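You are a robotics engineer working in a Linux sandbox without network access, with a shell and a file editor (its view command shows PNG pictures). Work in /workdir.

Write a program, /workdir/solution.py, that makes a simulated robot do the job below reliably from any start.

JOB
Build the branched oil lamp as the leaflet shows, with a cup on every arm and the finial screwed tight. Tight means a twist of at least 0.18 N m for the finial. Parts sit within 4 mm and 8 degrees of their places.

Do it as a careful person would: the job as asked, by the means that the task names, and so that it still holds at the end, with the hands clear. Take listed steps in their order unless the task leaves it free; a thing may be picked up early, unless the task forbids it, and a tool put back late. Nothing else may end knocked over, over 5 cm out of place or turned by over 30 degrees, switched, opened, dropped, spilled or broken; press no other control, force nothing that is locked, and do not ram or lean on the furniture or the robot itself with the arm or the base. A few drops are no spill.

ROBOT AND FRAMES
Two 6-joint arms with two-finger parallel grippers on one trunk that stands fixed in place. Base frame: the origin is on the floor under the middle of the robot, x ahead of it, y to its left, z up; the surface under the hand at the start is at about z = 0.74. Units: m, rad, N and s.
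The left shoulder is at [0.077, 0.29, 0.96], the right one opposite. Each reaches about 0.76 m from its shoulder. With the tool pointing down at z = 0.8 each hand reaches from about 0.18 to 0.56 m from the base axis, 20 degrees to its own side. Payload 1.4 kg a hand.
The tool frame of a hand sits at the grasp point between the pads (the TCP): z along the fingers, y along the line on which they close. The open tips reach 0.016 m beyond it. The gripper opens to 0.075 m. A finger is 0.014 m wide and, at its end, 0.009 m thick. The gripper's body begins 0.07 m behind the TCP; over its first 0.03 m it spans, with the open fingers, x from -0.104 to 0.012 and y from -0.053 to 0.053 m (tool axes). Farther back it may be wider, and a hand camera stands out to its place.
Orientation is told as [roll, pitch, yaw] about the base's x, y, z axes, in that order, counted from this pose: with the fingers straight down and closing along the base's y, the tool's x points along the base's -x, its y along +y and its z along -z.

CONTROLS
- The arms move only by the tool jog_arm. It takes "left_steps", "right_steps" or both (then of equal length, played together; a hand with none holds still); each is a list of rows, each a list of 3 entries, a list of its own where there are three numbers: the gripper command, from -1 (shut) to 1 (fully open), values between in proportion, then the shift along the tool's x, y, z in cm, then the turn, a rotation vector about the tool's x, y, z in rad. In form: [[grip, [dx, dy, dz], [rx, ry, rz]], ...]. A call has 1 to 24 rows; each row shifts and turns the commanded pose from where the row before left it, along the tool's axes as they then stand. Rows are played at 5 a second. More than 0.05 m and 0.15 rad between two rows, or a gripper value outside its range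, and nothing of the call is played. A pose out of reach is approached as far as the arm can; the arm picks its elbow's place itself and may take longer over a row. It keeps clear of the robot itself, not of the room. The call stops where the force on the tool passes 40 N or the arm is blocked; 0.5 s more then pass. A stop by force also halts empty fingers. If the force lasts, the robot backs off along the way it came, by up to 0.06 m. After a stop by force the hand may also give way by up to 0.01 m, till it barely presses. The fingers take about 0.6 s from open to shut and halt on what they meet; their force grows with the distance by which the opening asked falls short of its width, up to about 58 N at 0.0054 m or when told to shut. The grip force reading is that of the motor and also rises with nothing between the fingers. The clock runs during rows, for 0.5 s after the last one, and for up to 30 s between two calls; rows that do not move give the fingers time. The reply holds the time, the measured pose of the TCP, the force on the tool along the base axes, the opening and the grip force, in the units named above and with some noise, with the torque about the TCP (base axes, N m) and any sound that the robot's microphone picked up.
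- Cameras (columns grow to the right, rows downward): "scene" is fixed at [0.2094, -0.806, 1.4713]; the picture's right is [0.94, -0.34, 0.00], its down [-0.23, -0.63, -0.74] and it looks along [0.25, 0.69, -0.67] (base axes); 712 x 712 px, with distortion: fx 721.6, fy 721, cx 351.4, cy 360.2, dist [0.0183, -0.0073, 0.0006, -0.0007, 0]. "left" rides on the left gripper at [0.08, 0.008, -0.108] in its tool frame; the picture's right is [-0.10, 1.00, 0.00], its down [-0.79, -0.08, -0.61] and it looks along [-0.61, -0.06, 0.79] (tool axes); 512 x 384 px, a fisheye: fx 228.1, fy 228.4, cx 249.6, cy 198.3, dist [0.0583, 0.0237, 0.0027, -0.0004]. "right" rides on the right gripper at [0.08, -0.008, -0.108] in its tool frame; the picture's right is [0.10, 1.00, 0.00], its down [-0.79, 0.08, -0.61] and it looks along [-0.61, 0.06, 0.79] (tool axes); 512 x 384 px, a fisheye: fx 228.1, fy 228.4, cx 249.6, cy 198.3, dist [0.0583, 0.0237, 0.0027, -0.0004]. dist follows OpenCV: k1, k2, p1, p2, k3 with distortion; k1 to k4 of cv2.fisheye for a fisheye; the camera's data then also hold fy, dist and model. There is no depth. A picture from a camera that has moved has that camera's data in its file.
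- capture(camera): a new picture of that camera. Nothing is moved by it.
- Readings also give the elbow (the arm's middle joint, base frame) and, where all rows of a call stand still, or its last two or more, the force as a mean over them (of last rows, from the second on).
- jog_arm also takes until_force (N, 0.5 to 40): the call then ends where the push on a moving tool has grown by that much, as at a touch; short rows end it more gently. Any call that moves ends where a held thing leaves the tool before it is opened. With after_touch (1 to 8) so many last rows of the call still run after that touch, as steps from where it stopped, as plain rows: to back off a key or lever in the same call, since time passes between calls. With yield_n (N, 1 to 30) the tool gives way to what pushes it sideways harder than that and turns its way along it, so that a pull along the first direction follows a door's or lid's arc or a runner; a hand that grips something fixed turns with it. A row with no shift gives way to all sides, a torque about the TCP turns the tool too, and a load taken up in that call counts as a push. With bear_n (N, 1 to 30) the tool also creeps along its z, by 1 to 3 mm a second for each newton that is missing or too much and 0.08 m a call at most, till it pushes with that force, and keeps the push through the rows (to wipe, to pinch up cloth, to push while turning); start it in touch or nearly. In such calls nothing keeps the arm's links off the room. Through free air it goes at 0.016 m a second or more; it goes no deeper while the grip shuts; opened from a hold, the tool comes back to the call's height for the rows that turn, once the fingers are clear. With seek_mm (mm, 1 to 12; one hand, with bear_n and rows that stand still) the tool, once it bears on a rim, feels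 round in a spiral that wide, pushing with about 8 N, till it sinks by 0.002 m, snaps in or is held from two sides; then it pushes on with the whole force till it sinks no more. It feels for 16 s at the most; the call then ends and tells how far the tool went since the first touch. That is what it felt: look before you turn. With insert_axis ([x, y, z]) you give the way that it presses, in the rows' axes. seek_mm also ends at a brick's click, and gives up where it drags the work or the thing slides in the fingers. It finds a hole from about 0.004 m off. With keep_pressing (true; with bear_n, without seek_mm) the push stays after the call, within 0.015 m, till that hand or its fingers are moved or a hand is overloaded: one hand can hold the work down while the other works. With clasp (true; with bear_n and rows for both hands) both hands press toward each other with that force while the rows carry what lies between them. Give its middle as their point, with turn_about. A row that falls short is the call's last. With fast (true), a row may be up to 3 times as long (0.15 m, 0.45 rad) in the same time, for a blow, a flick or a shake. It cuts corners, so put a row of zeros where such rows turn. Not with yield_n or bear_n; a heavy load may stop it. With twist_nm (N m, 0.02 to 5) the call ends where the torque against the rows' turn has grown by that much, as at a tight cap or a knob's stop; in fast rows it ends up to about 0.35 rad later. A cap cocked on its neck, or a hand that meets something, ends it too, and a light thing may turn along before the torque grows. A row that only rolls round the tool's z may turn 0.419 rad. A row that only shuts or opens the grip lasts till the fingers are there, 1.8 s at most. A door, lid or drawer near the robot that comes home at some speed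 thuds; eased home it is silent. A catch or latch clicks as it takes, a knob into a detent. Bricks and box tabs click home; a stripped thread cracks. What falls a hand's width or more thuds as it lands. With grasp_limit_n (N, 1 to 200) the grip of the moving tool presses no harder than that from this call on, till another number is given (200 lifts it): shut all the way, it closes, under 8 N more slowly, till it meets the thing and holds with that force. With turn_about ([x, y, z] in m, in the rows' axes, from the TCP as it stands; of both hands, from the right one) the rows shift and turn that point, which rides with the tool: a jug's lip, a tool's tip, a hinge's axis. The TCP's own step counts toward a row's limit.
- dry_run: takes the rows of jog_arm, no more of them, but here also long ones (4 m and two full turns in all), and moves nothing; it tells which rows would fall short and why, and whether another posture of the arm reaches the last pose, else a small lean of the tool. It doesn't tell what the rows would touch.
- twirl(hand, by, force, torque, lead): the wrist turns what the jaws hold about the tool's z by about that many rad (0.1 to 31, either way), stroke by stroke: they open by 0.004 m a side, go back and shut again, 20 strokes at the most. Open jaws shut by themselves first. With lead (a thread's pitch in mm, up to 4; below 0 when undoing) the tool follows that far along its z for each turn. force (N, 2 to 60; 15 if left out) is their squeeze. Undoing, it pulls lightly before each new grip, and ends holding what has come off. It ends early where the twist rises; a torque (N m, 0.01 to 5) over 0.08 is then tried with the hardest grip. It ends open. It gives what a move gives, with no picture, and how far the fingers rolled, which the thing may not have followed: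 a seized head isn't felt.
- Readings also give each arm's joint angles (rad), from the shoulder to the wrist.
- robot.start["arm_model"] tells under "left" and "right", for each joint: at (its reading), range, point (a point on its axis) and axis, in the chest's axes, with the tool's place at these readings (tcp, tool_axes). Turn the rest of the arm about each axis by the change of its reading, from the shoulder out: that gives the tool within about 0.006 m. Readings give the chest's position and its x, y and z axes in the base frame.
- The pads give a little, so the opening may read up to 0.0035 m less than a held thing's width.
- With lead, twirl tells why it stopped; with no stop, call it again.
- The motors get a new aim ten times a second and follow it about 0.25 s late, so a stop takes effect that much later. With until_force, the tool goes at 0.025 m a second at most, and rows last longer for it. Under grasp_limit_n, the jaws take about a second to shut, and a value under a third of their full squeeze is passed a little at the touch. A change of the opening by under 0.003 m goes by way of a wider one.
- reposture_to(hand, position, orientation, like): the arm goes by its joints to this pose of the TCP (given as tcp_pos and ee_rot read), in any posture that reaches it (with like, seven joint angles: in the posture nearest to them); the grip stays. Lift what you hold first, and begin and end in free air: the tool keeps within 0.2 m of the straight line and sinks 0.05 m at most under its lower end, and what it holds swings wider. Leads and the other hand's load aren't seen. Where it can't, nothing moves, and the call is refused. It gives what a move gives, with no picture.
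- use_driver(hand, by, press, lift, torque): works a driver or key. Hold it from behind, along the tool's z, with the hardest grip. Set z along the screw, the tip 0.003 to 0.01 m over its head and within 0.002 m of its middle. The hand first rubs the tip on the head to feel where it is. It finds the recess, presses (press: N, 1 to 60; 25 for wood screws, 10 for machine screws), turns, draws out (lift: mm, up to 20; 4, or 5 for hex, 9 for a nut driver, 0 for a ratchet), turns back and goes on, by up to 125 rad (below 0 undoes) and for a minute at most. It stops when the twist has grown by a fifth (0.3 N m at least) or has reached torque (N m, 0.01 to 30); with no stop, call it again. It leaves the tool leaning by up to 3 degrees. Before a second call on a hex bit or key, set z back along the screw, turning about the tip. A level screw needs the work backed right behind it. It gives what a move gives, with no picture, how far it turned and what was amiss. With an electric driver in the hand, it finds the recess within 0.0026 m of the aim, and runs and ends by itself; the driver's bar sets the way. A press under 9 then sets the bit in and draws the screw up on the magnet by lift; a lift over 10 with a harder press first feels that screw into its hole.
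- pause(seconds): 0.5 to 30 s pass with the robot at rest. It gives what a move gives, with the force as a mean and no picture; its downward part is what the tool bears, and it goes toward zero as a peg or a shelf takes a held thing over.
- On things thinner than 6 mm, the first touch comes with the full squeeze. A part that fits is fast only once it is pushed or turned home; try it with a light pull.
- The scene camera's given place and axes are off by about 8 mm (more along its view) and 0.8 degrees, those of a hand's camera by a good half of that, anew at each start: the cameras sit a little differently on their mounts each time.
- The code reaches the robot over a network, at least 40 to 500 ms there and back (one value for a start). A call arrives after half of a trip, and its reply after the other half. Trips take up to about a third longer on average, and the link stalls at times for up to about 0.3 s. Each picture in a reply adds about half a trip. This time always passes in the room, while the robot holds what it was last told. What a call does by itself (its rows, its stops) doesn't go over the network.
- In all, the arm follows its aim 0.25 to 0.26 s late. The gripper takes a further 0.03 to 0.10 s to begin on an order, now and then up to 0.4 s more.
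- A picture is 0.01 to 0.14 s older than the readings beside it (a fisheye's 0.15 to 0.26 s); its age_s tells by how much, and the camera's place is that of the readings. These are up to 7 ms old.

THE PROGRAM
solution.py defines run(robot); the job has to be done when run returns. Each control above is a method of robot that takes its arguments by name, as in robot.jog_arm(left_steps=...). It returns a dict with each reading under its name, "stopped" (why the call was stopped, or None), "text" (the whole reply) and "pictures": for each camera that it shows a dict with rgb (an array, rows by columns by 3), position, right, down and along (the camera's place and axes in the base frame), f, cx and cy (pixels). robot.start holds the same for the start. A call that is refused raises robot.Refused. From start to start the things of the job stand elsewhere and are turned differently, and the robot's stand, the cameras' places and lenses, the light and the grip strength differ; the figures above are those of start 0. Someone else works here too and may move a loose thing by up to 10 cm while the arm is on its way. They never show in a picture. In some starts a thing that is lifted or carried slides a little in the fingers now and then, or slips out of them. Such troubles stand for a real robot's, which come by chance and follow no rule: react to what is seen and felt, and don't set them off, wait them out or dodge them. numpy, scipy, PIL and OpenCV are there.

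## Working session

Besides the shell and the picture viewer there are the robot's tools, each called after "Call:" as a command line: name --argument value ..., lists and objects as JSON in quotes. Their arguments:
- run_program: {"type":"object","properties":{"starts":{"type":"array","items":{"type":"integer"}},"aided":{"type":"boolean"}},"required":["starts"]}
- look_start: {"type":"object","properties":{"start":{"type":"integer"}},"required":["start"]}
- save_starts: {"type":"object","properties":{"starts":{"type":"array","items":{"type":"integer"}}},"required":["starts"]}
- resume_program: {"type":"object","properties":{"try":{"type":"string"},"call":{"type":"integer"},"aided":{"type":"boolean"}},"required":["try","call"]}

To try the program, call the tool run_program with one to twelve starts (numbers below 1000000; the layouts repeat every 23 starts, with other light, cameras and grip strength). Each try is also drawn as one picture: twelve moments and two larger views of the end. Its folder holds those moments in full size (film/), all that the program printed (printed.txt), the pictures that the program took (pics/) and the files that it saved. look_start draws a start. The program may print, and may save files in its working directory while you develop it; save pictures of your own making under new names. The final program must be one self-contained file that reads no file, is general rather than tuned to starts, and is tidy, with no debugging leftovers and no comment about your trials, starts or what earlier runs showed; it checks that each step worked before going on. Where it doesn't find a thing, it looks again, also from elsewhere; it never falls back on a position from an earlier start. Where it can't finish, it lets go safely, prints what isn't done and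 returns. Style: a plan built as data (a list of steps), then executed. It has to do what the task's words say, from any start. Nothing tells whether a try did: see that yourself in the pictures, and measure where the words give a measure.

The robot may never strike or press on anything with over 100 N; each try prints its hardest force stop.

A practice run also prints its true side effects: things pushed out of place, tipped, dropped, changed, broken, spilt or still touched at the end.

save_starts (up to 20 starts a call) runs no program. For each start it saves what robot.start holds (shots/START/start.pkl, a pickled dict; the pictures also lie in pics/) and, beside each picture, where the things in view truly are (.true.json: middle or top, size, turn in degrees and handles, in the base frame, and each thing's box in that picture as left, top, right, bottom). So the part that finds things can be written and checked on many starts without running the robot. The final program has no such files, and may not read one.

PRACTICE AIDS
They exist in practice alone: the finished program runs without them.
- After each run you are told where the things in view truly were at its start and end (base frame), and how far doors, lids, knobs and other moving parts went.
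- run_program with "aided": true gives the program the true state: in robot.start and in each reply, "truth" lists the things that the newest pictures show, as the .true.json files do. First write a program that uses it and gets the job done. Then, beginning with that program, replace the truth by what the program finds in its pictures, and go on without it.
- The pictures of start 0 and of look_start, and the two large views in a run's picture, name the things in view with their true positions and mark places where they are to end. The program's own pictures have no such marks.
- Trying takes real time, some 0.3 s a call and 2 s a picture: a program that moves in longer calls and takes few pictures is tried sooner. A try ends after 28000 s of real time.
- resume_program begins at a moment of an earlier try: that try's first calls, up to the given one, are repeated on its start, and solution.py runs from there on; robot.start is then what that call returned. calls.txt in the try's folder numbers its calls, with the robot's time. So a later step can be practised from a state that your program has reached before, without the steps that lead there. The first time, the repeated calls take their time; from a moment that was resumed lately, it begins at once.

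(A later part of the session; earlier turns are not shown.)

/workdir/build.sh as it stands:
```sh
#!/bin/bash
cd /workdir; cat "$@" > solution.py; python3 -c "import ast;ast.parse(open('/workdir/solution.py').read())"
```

```bash
cd /workdir; ls; wc -l src/*.py exp/*.py; cat mk.sh
```

```text
build.sh
crops.py
dev.py
dim.py
ds
exp
lg.py
mk.sh
mkds.py
mock.py
mont.py
pics
replay.py
runs
s10.py
s11.py
s12.py
s13.py
s14.py
s15.py
s7.py
s8.py
s9.py
shots
solution.py
src
start0
study1.py
study2.py
study3.py
study4.py
study5.py
study6.py
t1.py
t2.py
tdet.py
v
   72 src/body.py
  165 src/cam.py
   91 src/eyes.py
  283 src/find.py
  120 src/fit.py
   90 src/grasp.py
  173 src/hand.py
   11 src/head.py
  146 src/kin.py
   56 src/parts.py
  166 src/shape.py
  227 src/table.py
   51 exp/base0.py
   27 exp/base1.py
   37 exp/e1.py
   37 exp/e2.py
   58 exp/e3.py
   34 exp/e4.py
    7 exp/e5.py
 1851 total
#!/bin/bash
cd /workdir; f=""; for m in ${MODS:-head kin cam table shape fit body hand parts find eyes grasp}; do f="$f src/$m.py"; done; ./build.sh $f "$@"
```

```bash
cd /workdir; cat src/head.py src/kin.py src/cam.py
```

```text
from functools import cached_property

import numpy as np
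import cv2
from numpy.lib.stride_tricks import sliding_window_view
from scipy import fft, ndimage, sparse
from scipy.optimize import least_squares
from scipy.sparse.csgraph import dijkstra
from scipy.sparse.linalg import spsolve
from scipy.spatial import ConvexHull, cKDTree
from scipy.spatial.transform import Rotation


# ---------------------------------------------------------------- poses

EX, EY, EZ = np.eye(3)
DOWN = np.diag([-1.0, 1.0, -1.0])        # tool axes with the fingers straight down
TABLE = 0.74


def unit(v):
    v = np.asarray(v, float)
    return v / np.linalg.norm(v, axis=-1, keepdims=True)


def wrap(a):
    return (a + np.pi) % (2 * np.pi) - np.pi


def rot(v):
    """Rotation matrix of a rotation vector."""
    return cv2.Rodrigues(np.asarray(v, float).reshape(3, 1))[0]


def rotvec(R):
    return Rotation.from_matrix(R).as_rotvec()


def spin(axis, angle):
    """Rotation(s) about the x, y or z axis (0, 1, 2); angle may be an array."""
    angle = np.asarray(angle, float)
    c, s = np.cos(angle), np.sin(angle)
    R = np.zeros(angle.shape + (3, 3))
    i, j = (axis + 1) % 3, (axis + 2) % 3
    R[..., axis, axis] = 1
    R[..., i, i] = R[..., j, j] = c
    R[..., j, i], R[..., i, j] = s, -s
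    return R


def swing(a, b):
    """The least rotation that takes the direction a to b."""
    axis = np.cross(a, b)
    if np.linalg.norm(axis) < 1e-6:
        axis = np.cross(a, np.eye(3)[np.abs(a).argmin()])
    return rot(unit(axis) * np.arccos(np.clip(unit(a) @ unit(b), -1, 1)))


def pose(R=None, p=(0, 0, 0)):
    R = np.eye(3) if R is None else np.asarray(R, float)
    p = np.asarray(p, float)
    T = np.zeros(np.broadcast_shapes(R.shape[:-2], p.shape[:-1]) + (4, 4))
    T[..., :3, :3], T[..., :3, 3], T[..., 3, 3] = R, p, 1
    return T


def shift(x=0.0, y=0.0, z=0.0):
    return pose(p=(x, y, z))


def inv(T):
    Rt = np.swapaxes(T[..., :3, :3], -1, -2)
    return pose(Rt, -(Rt @ T[..., :3, 3:])[..., 0])


def apply(T, points):
    return np.asarray(points, float) @ np.swapaxes(T[..., :3, :3], -1, -2) + (
        T[:3, 3] if T.ndim == 2 else T[..., None, :3, 3])


def moved(T, d):
    """The pose T shifted by d along the base axes."""
    T = T.copy()
    T[..., :3, 3] += d
    return T


def twist(x):
    """Pose from six numbers: a shift and a rotation vector."""
    return pose(rot(x[3:6]), x[:3])


def untwist(T):
    return np.r_[T[:3, 3], rotvec(T[:3, :3])]


def gap(A, B):
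    """Distance and angle between two poses."""
    d = untwist(inv(A) @ B)
    return np.linalg.norm(d[:3]), np.linalg.norm(d[3:])


def between(A, B, s):
    return A @ twist(s * untwist(inv(A) @ B))


# ---------------------------------------------------------------- kinematics

SIDES = ('left', 'right')
SIGN = {'left': 1.0, 'right': -1.0}
Q_LOW = np.array([-2.583, -1.535, 0.035, -1.535, 0.035, -2.059])
Q_HIGH = np.array([3.019, 2.059, 3.054, 1.535, 3.106, 2.059])
UPPER_ARM, FOREARM, WRIST_DROP = 0.264, np.array([0.245, 0.0, 0.06]), 0.074
WRIST_IN_TOOL = np.array([-0.044, 0.0, -0.1663])


def shoulder(side):
    return np.array([0.06, 0.3 * SIGN[side], 0.96])


def link_frames(side, q):
    """Poses of the six links (the last one is the tool) for joint angles q (..., 6)."""
    q, s = np.asarray(q, float), SIGN[side]
    f1 = pose(spin(2, -s * q[..., 0]), shoulder(side))
    f2 = f1 @ pose(spin(1, q[..., 1]), (0.02, 0, 0))
    f3 = f2 @ pose(spin(1, q[..., 2] - np.pi / 2), (0, 0, UPPER_ARM))
    f4 = f3 @ pose(spin(1, q[..., 3] - np.pi / 2), FOREARM)
    f5 = f4 @ pose(spin(0, s * (q[..., 4] - np.pi / 2)), (0, 0, -WRIST_DROP))
    f6 = f5 @ pose(spin(2, s * q[..., 5]) @ DOWN) @ pose(p=-WRIST_IN_TOOL)
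    return f1, f2, f3, f4, f5, f6


def forward(side, q):
    return link_frames(side, q)[5]


def inverse(side, T):
    """Joint angles for tool poses T (..., 4, 4), and how far (rad) they keep from the joints' ends."""
    s, R = SIGN[side], T[..., :3, :3]
    w = T[..., :3, 3] + R @ WRIST_IN_TOOL - shoulder(side)
    azimuth = np.arctan2(w[..., 1], w[..., 0])
    M = spin(2, -azimuth) @ R @ DOWN
    pitch = np.arctan2(M[..., 0, 2], M[..., 2, 2])
    sway = -np.arcsin(np.clip(M[..., 1, 2], -1, 1))
    roll = np.arctan2(M[..., 1, 0], M[..., 1, 1])
    u = np.hypot(w[..., 0], w[..., 1]) - 0.02 + WRIST_DROP * np.sin(pitch)
    v = w[..., 2] + WRIST_DROP * np.cos(pitch)
    a, b = UPPER_ARM, np.linalg.norm(FOREARM)
    cosine = (u * u + v * v - a * a - b * b) / (2 * a * b)
    bend = np.arccos(np.clip(cosine, -1, 1))
    lean = np.arctan2(u, v) - np.arctan2(b * np.sin(bend), a + b * np.cos(bend))
    elbow = bend + np.arctan2(FOREARM[2], FOREARM[0])
    q = np.stack([-s * azimuth, lean, elbow, wrap(pitch - lean - elbow + np.pi),
                  np.pi / 2 + s * sway, s * roll], -1)
    room = np.minimum(q - Q_LOW, Q_HIGH - q).min(-1)
    room = np.minimum(room, np.where(cosine < 1, bend - 0.3, -0.3 - (cosine - 1)))
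    return q, room


# ---------------------------------------------------------------- cameras

class Lens:
    """Projection between camera coordinates and pixels, for both lens models."""

    def __init__(self, picture):
        self.f = np.array([picture['f'], picture.get('fy', picture['f'])], float)
        self.c = np.array([picture['cx'], picture['cy']], float)
        self.k = np.array(picture.get('dist', np.zeros(5)), float)
        self.fisheye = picture.get('model') == 'fisheye'
        self.height, self.width = picture['rgb'].shape[:2]
        self._grid = None

    def project(self, X):
        x, y, z = X[..., 0], X[..., 1], X[..., 2]
        k = self.k
        if self.fisheye:
            r = np.sqrt(x * x + y * y) + 1e-12
            t = np.minimum(np.arctan2(r, z), 1.6)
            t2 = t * t
            s = t * (1 + t2 * (k[0] + t2 * (k[1] + t2 * (k[2] + t2 * k[3])))) / r
            u, v = x * s, y * s
        else:
            z = np.maximum(z, 1e-3)
            x, y = np.clip(x / z, -1.5, 1.5), np.clip(y / z, -1.5, 1.5)
            r2 = x * x + y * y
            s = 1 + r2 * (k[0] + r2 * (k[1] + r2 * k[4]))
            u = x * s + 2 * k[2] * x * y + k[3] * (r2 + 2 * x * x)
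            v = y * s + 2 * k[3] * x * y + k[2] * (r2 + 2 * y * y)
        return np.stack([u * self.f[0] + self.c[0], v * self.f[1] + self.c[1]], -1)

    def rays(self, uv):
        d = (np.asarray(uv, float) - self.c) / self.f
        k = self.k
        if self.fisheye:
            r = np.linalg.norm(d, axis=-1) + 1e-12
            t = r.copy()
            for _ in range(8):
                t2 = t * t
                t -= (t * (1 + t2 * (k[0] + t2 * (k[1] + t2 * (k[2] + t2 * k[3])))) - r) / (
                    1 + t2 * (3 * k[0] + t2 * (5 * k[1] + t2 * (7 * k[2] + t2 * 9 * k[3]))))
            return np.concatenate([d * (np.sin(t) / r)[..., None], np.cos(t)[..., None]], -1)
        X = np.concatenate([d, np.ones(d.shape[:-1] + (1,))], -1)
        for _ in range(5):
            X[..., :2] += d - (self.project(X) - self.c) / self.f
        return unit(X)

    @property
    def grid(self):
        """The ray of every pixel."""
        if self._grid is None:
            self._grid = self.rays(np.stack(np.meshgrid(np.arange(self.width), np.arange(self.height)), -1))
        return self._grid


def stated_pose(picture):
    u, _, vt = np.linalg.svd(np.c_[picture['right'], picture['down'], picture['along']])
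    return pose(u @ vt, picture['position'])


def pixel_rates(lens, X):
    """How the pixels of camera-frame points X move as the points do: (N, 2, 3)."""
    base = lens.project(X)
    return base, np.stack([(lens.project(X + 1e-6 * e) - base) * 1e6 for e in np.eye(3)], -1)


def point_rates(X):
    """How points X move under a small twist of their frame: (N, 3, 6)."""
    J = np.zeros((len(X), 3, 6))
    J[:, :, :3] = np.eye(3)
    J[:, :, 3:] = np.cross(np.eye(3)[None], X[:, None, :]).transpose(0, 2, 1)
    return J


def spread(millimetres, degrees, at=np.eye(4)):
    """Information matrix of a pose that is known to so many mm and degrees, along the axes in which it is given."""
    sigma = np.r_[np.broadcast_to(millimetres, 3) * 1e-3, np.radians(np.broadcast_to(degrees, 3))]
    root = np.kron(np.eye(2), at[:3, :3]) / sigma[:, None]
    return root.T @ root


def loosened(information, millimetres, degrees):
    return np.linalg.inv(np.linalg.inv(information) + np.linalg.inv(spread(millimetres, degrees)))


class Guess:
    """An uncertain pose."""

    def __init__(self, at, information):
        self.at, self.information = at, information


class View:
    """A picture with its camera's pose and what its colours show."""

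    def __init__(self, picture, camera, side=None):
        self.lens, self.at, self.side = Lens(picture), camera, side
        self.information = spread(15, 3)
        self.rgb = np.asarray(picture['rgb'])
        self.hidden = np.zeros(self.rgb.shape[:2], bool)
        self.tint = None
        self.marks = None

    @cached_property
    def clear(self):
        """One where the picture shows the room, away from its border and the gripper."""
        lit = cv2.morphologyEx((self.rgb.max(-1) > 12).astype(np.uint8), cv2.MORPH_CLOSE, np.ones((9, 9), np.uint8))
        return cv2.erode(lit * ~self.hidden, np.ones((5, 5), np.uint8), borderValue=0).astype(np.float32)

    @cached_property
    def shades(self):
        """Red, green and blue from zero to one, and how much like brass each pixel is."""
        rgb = cv2.GaussianBlur(self.rgb.astype(np.float32), (0, 0), 0.5) / 255
        return np.dstack([rgb, self.brass])

    @cached_property
    def brass(self):
        red, yellow = self.ratios(0.5)
        return np.clip(yellow / 0.7, 0, 1)

    @cached_property
    def evidence(self):
        """From one where the picture shows brass to minus one where it shows something else; zero where it is blind."""
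        yellow, green = self.ratios(0.5)[1], self.rgb[..., 1].copy()
        ground = cv2.morphologyEx(cv2.medianBlur(yellow, 5), cv2.MORPH_CLOSE, np.ones((9, 9)))
        ground = np.clip(cv2.morphologyEx(ground, cv2.MORPH_OPEN, np.ones((25, 25))), 0, 0.34)
        brass = np.clip((yellow - ground * np.clip((215.0 - green) / 30, 0, 1) - 0.1) / 0.25, 0, 1)
        glare = np.clip((green / (cv2.medianBlur(green, 31) + 1.0) - 1.2) / 0.2, 0, 1) * (yellow > -0.1)
        glare = np.maximum(glare, self.rgb[..., 0] > 252) * cv2.dilate(brass, np.ones((7, 7)))
        return ((2 * np.maximum(brass, 0.8 * glare) - 1) * self.clear).astype(np.float32)

    def ratios(self, blur=0.0):
        """Log of red over green and of green over blue, counted from the table's colour."""
        rgb = self.rgb.astype(np.float32)
        light = np.log((cv2.GaussianBlur(rgb, (0, 0), blur) if blur else rgb) + 4)
        red, yellow = light[..., 0] - light[..., 1], light[..., 1] - light[..., 2]
        if self.tint is None:
            reddish = (red > 0.35) & (yellow < 0.3) & (rgb[..., 0] > 50)
            enough = reddish.sum() > 2000
            self.tint = (np.median(red[reddish]), np.median(yellow[reddish])) if enough else (0.5, 0.13)
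        return red - self.tint[0], yellow - self.tint[1]

    def table(self):
        red, yellow = self.ratios(0.8)
        return (np.abs(red) < 0.15) & (np.abs(yellow) < 0.09) & (self.rgb[..., 0] > 45) & ~self.hidden

    def pixels(self, points):
        return self.lens.project(apply(inv(self.at), points))

    def sample(self, image, points, outside=0):
        """The image's values where the points lie in the picture."""
        uv = self.pixels(points).reshape(-1, 2)
        return sample(image, uv, outside).reshape(np.shape(points)[:-1] + image.shape[2:])


def sample(image, uv, outside=0):
    """Bilinear samples of an image at any number of pixels (N, 2)."""
    n = len(uv)
    padded = np.zeros((-(-max(n, 1) // 1024) * 1024, 2), np.float32)
    padded[:n] = uv
    out = cv2.remap(image, padded.reshape(-1, 1024, 2), None, cv2.INTER_LINEAR,
                    borderMode=cv2.BORDER_CONSTANT, borderValue=outside)
    return out.reshape((-1,) + image.shape[2:])[:n]
```

```bash
cd /workdir; cat src/table.py src/shape.py
```

```text
# ---------------------------------------------------------------- the table's mottling as a map

class TableMap:
    """A mosaic of the table top, by which a picture tells where its camera truly is."""
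    CORNER, CELL, SHAPE, TILE = np.array([0.12, -0.88]), 0.001, (720, 1600), 8

    def __init__(self, views):
        self.total, self.weight, self.texture = np.zeros((3,) + self.SHAPE, np.float32)
        for view in views:
            self.add(view)

    def points(self, cells):
        cells = np.asarray(cells, float)
        return np.concatenate([self.CORNER + cells * self.CELL, np.full(cells.shape[:-1] + (1,), TABLE)], -1)

    def flatten(self, view, camera):
        """The picture laid on the table: the window it covers, its texture, and the worth of each cell."""
        t = self.TILE
        rows, cols = np.meshgrid(*(np.arange(n // t) * t + (t - 1) / 2 for n in self.SHAPE), indexing='ij')
        X = apply(inv(camera), self.points(np.stack([rows, cols], -1)))
        uv = view.lens.project(X).astype(np.float32)
        grain = (X * X).sum(-1) / max(camera[2, 3] - TABLE, 0.01) / view.lens.f[0]
        bare = cv2.erode(view.table().astype(np.uint8), np.ones((5, 5), np.uint8))
        i, j = np.nonzero(cv2.remap(bare, uv, None, cv2.INTER_NEAREST) * (grain < 0.0035))
        if len(i) < 20:
            return None
        box = np.s_[max(i.min() - 2, 0):i.max() + 3, max(j.min() - 2, 0):j.max() + 3]
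        window = tuple(slice(b.start * t, b.start * t + n * t) for b, n in zip(box, grain[box].shape))
        uv = cv2.resize(uv[box], None, fx=t, fy=t, interpolation=cv2.INTER_LINEAR)
        grain = cv2.resize(grain[box].astype(np.float32), None, fx=t, fy=t)
        shade = cv2.GaussianBlur(np.log(view.rgb[..., 1:].sum(-1, dtype=np.float32) + 8), (0, 0), 0.6)
        shade = cv2.remap(shade, uv, None, cv2.INTER_LINEAR)
        seen = cv2.remap(bare, uv, None, cv2.INTER_NEAREST) * (grain < 0.0035).astype(np.uint8)
        seen = cv2.erode(seen, np.ones((5, 5), np.uint8)).astype(np.float32)
        fine, coarse = (cv2.GaussianBlur(shade * seen, (0, 0), s) / (cv2.GaussianBlur(seen, (0, 0), s) + 1e-4)
                        for s in (1.3, 5.0))
        return window, np.clip(fine - coarse, -0.08, 0.08) * seen, seen / (grain * 1000 + 1) ** 4

    def add(self, view):
        flat = self.flatten(view, view.at)
        if flat:
            window, texture, worth = flat
            self.total[window] += texture * worth
            self.weight[window] += worth
            self.texture[window] = self.total[window] / (self.weight[window] + 1e-9)

    def match(self, view, camera, half, reach, step, likeness=0.5, most=260):
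        """Patches of the mosaic found again in the picture: their cells and their pixels."""
        flat = self.flatten(view, camera)
        if not flat:
            return np.zeros((0, 2), int), np.zeros((0, 2))
        window, texture, worth = flat
        known, corner, rim = self.texture[window], np.array([w.start for w in window]), half + reach
        shared = cv2.blur(((worth > 0) & (self.weight[window] > 0)).astype(np.float32), (2 * half + 1,) * 2)
        first = -corner % step
        cells = np.argwhere(shared[first[0]::step, first[1]::step] > 0.55) * step + first
        cells = cells[::1 + len(cells) // most]
        if not len(cells):
            return cells, np.zeros((0, 2))
        side, span = 2 * half + 1, 2 * reach + 1
        size, n = (fft.next_fast_len(2 * rim + 1, True),) * 2, np.arange(len(cells))
        energy = cv2.boxFilter(texture * texture, -1, (side, side), normalize=False, borderType=cv2.BORDER_CONSTANT)
        patch, area, energy = (sliding_window_view(np.pad(image, r), (2 * r + 1,) * 2)[cells[:, 0], cells[:, 1]]
                               for image, r in ((known, half), (texture, rim), (energy, reach)))
        c = fft.irfft2(fft.rfft2(area, size) * np.conj(fft.rfft2(patch, size)), size)[:, :span, :span]
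        c /= np.sqrt(np.maximum(energy, 1e-3) * (patch * patch).sum((1, 2), keepdims=True) + 1e-9)
        peak = np.stack(np.unravel_index(c.reshape(len(c), -1).argmax(1), (span, span)), -1)
        a, b = np.clip(peak, 1, span - 2).T
        top = c[n, a, b]
        fraction = [(lo - hi) / (2 * (lo + hi) - 4 * top - 1e-9)
                    for lo, hi in ((c[n, a - 1, b], c[n, a + 1, b]), (c[n, a, b - 1], c[n, a, b + 1]))]
        good = (top > likeness) & (peak[:, 0] == a) & (peak[:, 1] == b)
        found = self.points((cells + corner + peak - reach + np.transpose(fraction))[good])
        return cells[good] + corner, view.lens.project(apply(inv(camera), found))

    def locate(self, view, wide=False):
        """Corrects the view's camera pose by the mosaic; tells whether that worked."""
        stages = ((24, 48, 32, 6.0), (20, 12, 24, 1.5)) if wide else ((18, 9, 20, 1.5),)
        camera = view.at
        for half, reach, step, slack in stages + ((14, 3, 16, 0.4),):
            cells, uv = self.match(view, camera, half, reach, step)
            if len(cells) < 10:
                return False
            for scale in (4 * slack, 2 * slack, slack, slack, slack):
                X = apply(inv(camera), self.points(cells))
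                at, rates = pixel_rates(view.lens, X)
                J, miss = -rates @ point_rates(X), at - uv
                weight = 1 / (1 + (miss ** 2).sum(1) / scale ** 2) ** 2 / 0.5 ** 2
                H = np.einsum('n,nia,nib->ab', weight, J, J) + view.information
                pull = np.einsum('n,nia,ni->a', weight, J, miss) + view.information @ untwist(inv(view.at) @ camera)
                camera = camera @ twist(-np.linalg.solve(H, pull))
        good = np.linalg.norm(miss, axis=1) < 0.8
        if good.sum() < max(10, 0.4 * len(good)):
            return False
        view.at, view.information, view.marks = camera, loosened(H, 0.15, 0.03), (cells[good], uv[good])
        return True

    def adjust(self, views):
        """Bundle adjustment of the views' cameras and of the table's patches that they share."""
        matches = [self.match(v, v.at, 14, 4, 24, likeness=0.6, most=10000) for v in views]
        owner = np.concatenate([np.full(len(cells), k) for k, (cells, _) in enumerate(matches)])
        uv = np.vstack([m[1] for m in matches])
        cells, patch = np.unique(np.vstack([m[0] for m in matches]), axis=0, return_inverse=True)
        patch, points, n = patch.ravel(), self.points(cells), len(views)
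        cameras = np.array([v.at for v in views])
        columns = np.c_[owner[:, None] * 6 + np.arange(6), 6 * n + patch[:, None] * 2 + np.arange(2)]
        for scale in (1.0, 1.0, 0.5, 0.3, 0.3, 0.3):
            back = inv(cameras)[owner]
            X = np.einsum('nij,nj->ni', back[:, :3, :3], points[patch]) + back[:, :3, 3]
            at, rates = pixel_rates(views[0].lens, X)
            weight = 1 / np.sqrt(1 + ((at - uv) ** 2).sum(1) / scale ** 2)
            J = np.concatenate([-rates @ point_rates(X), (rates @ back[:, :3, :3])[..., :2]], -1)
            J = sparse.csr_matrix(((J * weight[:, None, None]).ravel(),
                                   (np.repeat(np.arange(2 * len(X)), 8), np.repeat(columns, 2, 0).ravel())),
                                  shape=(2 * len(X), 6 * n + 2 * len(points)))
            step = -spsolve((J.T @ J + 30 * sparse.eye(J.shape[1])).tocsc(), J.T @ ((at - uv) * weight[:, None]).ravel())
            cameras = cameras @ np.array([twist(x) for x in step[:6 * n].reshape(n, 6)])
            points[:, :2] += step[6 * n:].reshape(-1, 2)
        for view, camera in zip(views, cameras):
            view.at = camera


# ---------------------------------------------------------------- where the hand truly is

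MOUNT = {'left': twist(np.array([0.0801, 0.0078, -0.1075, -0.4972, -0.5468, 1.6012])),
         'right': twist(np.array([0.0799, -0.0082, -0.1078, -0.5345, -0.4838, 1.4146]))}
LINK_MASSES = ((1, 1.2, (0, 0, 0.13)), (2, 1.0, (0.12, 0, 0.05)), (3, 0.45, (0.04, 0, -0.06)),
               (4, 0.4, (0, 0, -0.03)), (5, 0.7, (-0.044, 0, -0.09)))


def gravity_torques(side, q):
    frames, s = link_frames(side, q), SIGN[side]
    axes = [-s * frames[0][..., :3, 2]] + [f[..., :3, 1] for f in frames[1:4]] + [s * frames[4][..., :3, 0]]
    torque = np.zeros(np.shape(q))
    for link, mass, centre in LINK_MASSES:
        at = frames[link][..., :3, :3] @ np.array(centre, float) + frames[link][..., :3, 3]
        for j in range(1, min(link, 4) + 1):
            arm = at - frames[j][..., :3, 3]
            torque[..., j] += 9.81 * mass * (arm[..., 0] * axes[j][..., 1] - arm[..., 1] * axes[j][..., 0])
    return torque


class Linkage:
    """The true pose of a hand and its camera, from the motors' readings.

    Its numbers: the joints' offsets, the lean of the arm's base, the camera's seat, and each joint's
    sag under weight, play under weight and play against the way it last turned."""
    DEG, MM = np.radians(1), 0.001
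    USUAL = np.r_[np.zeros(18), np.array([0, .04, .02, .2, .03, 0, 0, 0, 0, .2, .13, 0, -.11, -.01, -.01, -.02, -.04, -.03]) * DEG]
    DOUBT = np.r_[np.array([.5, .7, .7, 3, 1.5, 1.5]) * DEG, [3 * MM] * 3, np.array([.7, 1.2, .3]) * DEG,
                  [4 * MM] * 3, [.6 * DEG] * 3,
                  np.array([.001, .03, .05, .08, .06, .001, .001, .001, .001, .1, .07, .001, .04, .02, .02, .03, .03, .02]) * DEG]

    def __init__(self, side):
        self.side, self.numbers, self.sightings = side, self.USUAL.copy(), []

    def base(self, x):
        return shift(*shoulder(self.side)) @ twist(x[6:12]) @ shift(*-shoulder(self.side))

    def bend(self, q, way, x, torque=None):
        torque = gravity_torques(self.side, q) if torque is None else torque
        return x[:6] + x[18:24] * torque + x[24:30] * np.tanh(torque / 0.15) + x[30:] * way

    def frames(self, q, way):
        base = self.base(self.numbers)
        return [base @ f for f in link_frames(self.side, q + self.bend(q, way, self.numbers))]

    def tool(self, q, way):
        return self.frames(q, way)[5]

    def joints(self, tool, way=0.0):
        """The readings at which the hand truly stands at this pose, and their room."""
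        x = self.numbers
        q, room = inverse(self.side, inv(self.base(x)) @ tool)
        return q - self.bend(q, way, x), room

    @property
    def mount(self):
        return MOUNT[self.side] @ twist(self.numbers[12:18])

    def misfit(self, x, cameras, q, way, torque):
        """How the cameras of the sightings differ from the model's, in units of its usual error."""
        model = self.base(x) @ forward(self.side, q + self.bend(q, way, x, torque)) @ MOUNT[self.side] @ twist(x[12:18])
        turn = Rotation.from_matrix(cameras[:, :3, :3] @ np.swapaxes(model[:, :3, :3], 1, 2)).as_rotvec()
        return np.c_[(cameras[:, :3, 3] - model[:, :3, 3]) / 0.0005, turn / 0.0015].ravel()

    def record(self):
        cameras = np.array([v.at for v in self.sightings])
        q, way = np.array([v.q for v in self.sightings]), np.array([v.way for v in self.sightings])
        return cameras, q, way, gravity_torques(self.side, q)

    def believable(self):
        """Drops the sightings that the model is far from explaining, and gives the rest."""
        if self.sightings:
            worst = np.abs(self.misfit(self.numbers, *self.record())).reshape(-1, 6).max(1)
            self.sightings = [view for view, miss in zip(self.sightings, worst) if miss < 15]
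        return self.sightings

    def refit(self):
        record = self.record()
        start = (self.numbers - self.USUAL) / self.DOUBT
        fit = least_squares(lambda y: np.r_[self.misfit(self.USUAL + y * self.DOUBT, *record), y], start,
                            loss='soft_l1', f_scale=2.0, max_nfev=6)
        self.numbers = self.USUAL + fit.x * self.DOUBT


def calibrate(linkages):
    """Fits the linkages to their sightings, and shifts, turns and scales the sightings to suit."""
    records, middle = [k.record() for k in linkages], np.array([0.45, 0, TABLE])

    def regauged(cameras, g):
        out = cameras.copy()
        out[:, :3, 3] = (out[:, :3, 3] - middle) * (1 + 0.03 * g[3])
        return pose(spin(2, 0.05 * g[2]), middle + [0.03 * g[0], 0.03 * g[1], 0]) @ out

    def misfit(y):
        return np.concatenate([k.misfit(k.USUAL + x * k.DOUBT, regauged(r[0], y), *r[1:])
                               for k, r, x in zip(linkages, records, y[4:].reshape(len(linkages), -1))] + [y])

    y = least_squares(misfit, np.zeros(4 + len(linkages) * len(Linkage.USUAL)),
                      loss='soft_l1', f_scale=2.0, max_nfev=25).x
    for k, r, x in zip(linkages, records, y[4:].reshape(len(linkages), -1)):
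        k.numbers = k.USUAL + x * k.DOUBT
        for view, camera in zip(k.sightings, regauged(r[0], y)):
            view.at = camera


# ---------------------------------------------------------------- shapes

def pieces(length, size):
    return max(int(np.ceil(length / size - 1e-6)), 1)


def steps(length, size):
    """The middles of equal pieces of a length, as fractions of it."""
    n = pieces(length, size)
    return (np.arange(n) + 0.5) / n


def scattered(points, n):
    """Some of the points, as far from one another as can be."""
    chosen, distance = [0], np.full(len(points), np.inf)
    while len(chosen) < min(n, len(points)):
        distance = np.minimum(distance, np.linalg.norm(points - points[chosen[-1]], axis=1))
        chosen.append(distance.argmax())
    return points[chosen]


class Shape:
    """A rigid form: convex solids, points on its skin, and samples of its edges.

    An edge sample is a point, the edge's direction, and the normals of the two faces that meet there."""
    FACES, berth = 14, 0.0

    def __init__(self, solids=(), skin=(), edges=()):
        self.solids = np.reshape(solids, (-1, self.FACES, 4))
        self.skin, self.edges = np.reshape(skin, (-1, 3)), np.reshape(edges, (-1, 4, 3))
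        self.sharp = (self.edges[:, 2] * self.edges[:, 3]).sum(1) < 0.5
        self.middle = (self.skin.min(0) + self.skin.max(0)) / 2 if len(self.skin) else np.zeros(3)
        self.radius = np.linalg.norm(self.skin - self.middle, axis=1).max(initial=0.0)

    def __add__(self, other):
        return Shape(np.vstack([self.solids, other.solids]), np.vstack([self.skin, other.skin]),
                     np.vstack([self.edges, other.edges]))

    def placed(self, T):
        edges = self.edges @ T[:3, :3].T
        edges[:, 0] += T[:3, 3]
        return Shape(self.solids @ inv(T), apply(T, self.skin), edges)

    def depth(self, points):
        """About how far the points lie outside (below zero: inside)."""
        return (points @ self.solids[:, :, :3].reshape(-1, 3).T + self.solids[:, :, 3].ravel()).reshape(
            points.shape[:-1] + self.solids.shape[:2]).max(-1).min(-1)

    def hides(self, points, eye, margin=0.0):
        """Which points the shape hides from the eye."""
        normals, level = self.solids[:, :, :3], self.solids[:, :, 3] - margin
        a = (points @ normals.reshape(-1, 3).T).reshape((len(points),) + level.shape) + level
        b = normals @ eye + level
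        t = a / (a - b + 1e-12)
        enter, leave = np.where(a > 0, t, 0).max(-1), np.where(b > 0, t, 1).min(-1)
        return ((enter < leave) & ~((a > 0) & (b > 0)).any(-1)).any(-1)

    @cached_property
    def probes(self):
        """Points just inside the skin, and points a little way outside it."""
        cloud = self.middle + np.random.default_rng(0).uniform(-1, 1, (30000, 3)) * (np.ptp(self.skin, axis=0) / 2 + 0.008)
        depth = self.depth(cloud)
        return [scattered(cloud[(depth > a) & (depth < b)], 64) for a, b in ((-0.003, -0.0015), (0.0045, 0.007))]

    @cached_property
    def rests(self):
        """The directions, in its own axes, that point down when the shape lies on a flat ground."""
        planes, centre = ConvexHull(self.skin).equations, self.skin.mean(0)
        height = -(planes[:, :3] @ centre + planes[:, 3])
        under = centre + height[:, None] * planes[:, :3]
        order = np.argsort(height)
        normals = planes[order[(under[order] @ planes[:, :3].T + planes[:, 3]).max(1) < 0.0003], :3]
        return normals[~np.triu(normals @ normals.T > 0.95, 1).any(0)]

    def tidied(self):
        """The shape without the edges and skin that lie inside it."""
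        outward = self.edges[:, 0] + 0.0003 * unit(self.edges[:, 2] + self.edges[:, 3])
        return Shape(self.solids, self.skin[self.depth(self.skin) > -0.001], self.edges[self.depth(outward) > 0])


def hull_planes(corners):
    planes = ConvexHull(corners).equations
    planes = planes[np.unique(planes.round(5) + 0.0, axis=0, return_index=True)[1]]
    return planes[np.arange(Shape.FACES) % len(planes)]


def edge_samples(a, b, first, second):
    s = steps(np.linalg.norm(b - a), 0.002)[:, None]
    return np.stack(np.broadcast_arrays(a + s * (b - a), unit(b - a), first, second), 1)


def convex(corners, grain=0.004):
    """The convex solid that these corners span."""
    hull, skin, edges = ConvexHull(corners), [], []
    for face, (corner_ids, neighbours) in enumerate(zip(hull.simplices, hull.neighbors)):
        triangle, normal = hull.points[corner_ids], hull.equations[face, :3]
        n = pieces(np.linalg.norm(triangle - np.roll(triangle, 1, 0), axis=1).max(), grain)
        skin.append(np.array([(i, j, n - i - j) for i in range(n + 1) for j in range(n + 1 - i)]) @ triangle / n)
        for k, other in enumerate(neighbours):
            if other > face and normal @ hull.equations[other, :3] < 0.999:
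                edges.append(edge_samples(triangle[k - 1], triangle[k - 2], normal, hull.equations[other, :3]))
    skin = np.vstack([hull.points[hull.vertices]] + skin)
    keep = np.unique(np.round(skin / grain), axis=0, return_index=True)[1]
    return Shape(hull_planes(corners), skin[keep], np.vstack(edges))


def box(x, y, z, grain=0.004):
    """A box from its spans in mm; a single number is a width about zero."""
    spans = [(-s / 2, s / 2) if np.isscalar(s) else s for s in (x, y, z)]
    return convex(np.stack(np.meshgrid(*spans), -1).reshape(-1, 3) / 1000, grain)


def prism_edges(corners, low, high):
    """The edges of an upright prism over a polygon (mm, anticlockwise)."""
    bottom, top = (np.c_[corners, np.full(len(corners), z)] / 1000 for z in (low, high))
    walls, edges = unit(np.cross(np.roll(top, -1, 0) - top, EZ)), []
    for k in range(len(corners)):
        edges += [edge_samples(top[k - 1], top[k], EZ, walls[k - 1]),
                  edge_samples(bottom[k - 1], bottom[k], -EZ, walls[k - 1])]
        if np.cross(walls[k - 1], walls[k])[2] > 0:
            edges.append(edge_samples(bottom[k], top[k], walls[k - 1], walls[k]))
    return np.vstack(edges)


def square_hole(x, side, z):
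    """The mouth of a square hole in a top face (mm)."""
    corners = (np.array([(-1, -1, 0), (1, -1, 0), (1, 1, 0), (-1, 1, 0)]) * side / 2 + (x, 0, z)) / 1000
    return Shape(edges=[e for a, b in zip(corners, np.roll(corners, -1, 0))
                        for e in edge_samples(a, b, EZ, unit(np.cross(EZ, b - a)))])


def turned(profile, grain=0.004):
    """A solid of revolution about z from its profile: (radius, height) in mm, from below round to the top."""
    profile = np.array(profile, float) / 1000
    slope = unit(np.diff(profile, axis=0))
    normal = np.c_[slope[:, 1], -slope[:, 0]]
    n = 4 * max(pieces(2 * np.pi * profile[:, 0].max(), 0.012), 6)
    angles, half = np.arange(n) * 2 * np.pi / n, np.pi / n

    def ring(rz, angles):
        return np.c_[rz[0] * np.cos(angles), rz[0] * np.sin(angles), np.full(len(angles), rz[1])]

    solids, skin, edges = [], [], []
    for k, (a, b) in enumerate(zip(profile[:-1], profile[1:])):
        if k and slope[k - 1] @ normal[k] > 0:
            edges.append(np.stack([ring(a, angles), ring((1, 0), angles + np.pi / 2),
                                   ring(normal[k - 1], angles), ring(normal[k], angles)], 1))
        if slope[k, 1] > 0.05:
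            for s in steps(np.linalg.norm(b - a), 0.002):
                edges.append(np.stack([ring(a + s * (b - a), angles), ring(slope[k], angles),
                                       ring(normal[k], angles - half), ring(normal[k], angles + half)], 1))
            if b[1] > profile[:k + 1, 1].max():
                solids.append(hull_planes(np.vstack([ring(p, np.arange(12) * np.pi / 6) for p in (a, b)])))
        for s in np.linspace(0, 1, pieces(np.linalg.norm(b - a), grain), endpoint=False):
            at = a + s * (b - a)
            skin.append(ring(at, 2 * np.pi * steps(2 * np.pi * at[0], grain)))
    return Shape(solids, np.vstack(skin + [(0, 0, profile[-1, 1])]), np.vstack(edges))


def tube(a, b, radius):
    """A round bar in the xz plane between two points (x, z), in mm."""
    along = np.subtract(b, a)
    bar = turned([(radius, 0), (radius, np.hypot(*along))])
    return bar.placed(pose(spin(1, np.arctan2(*along)), (a[0] / 1000, 0, a[1] / 1000)))
```

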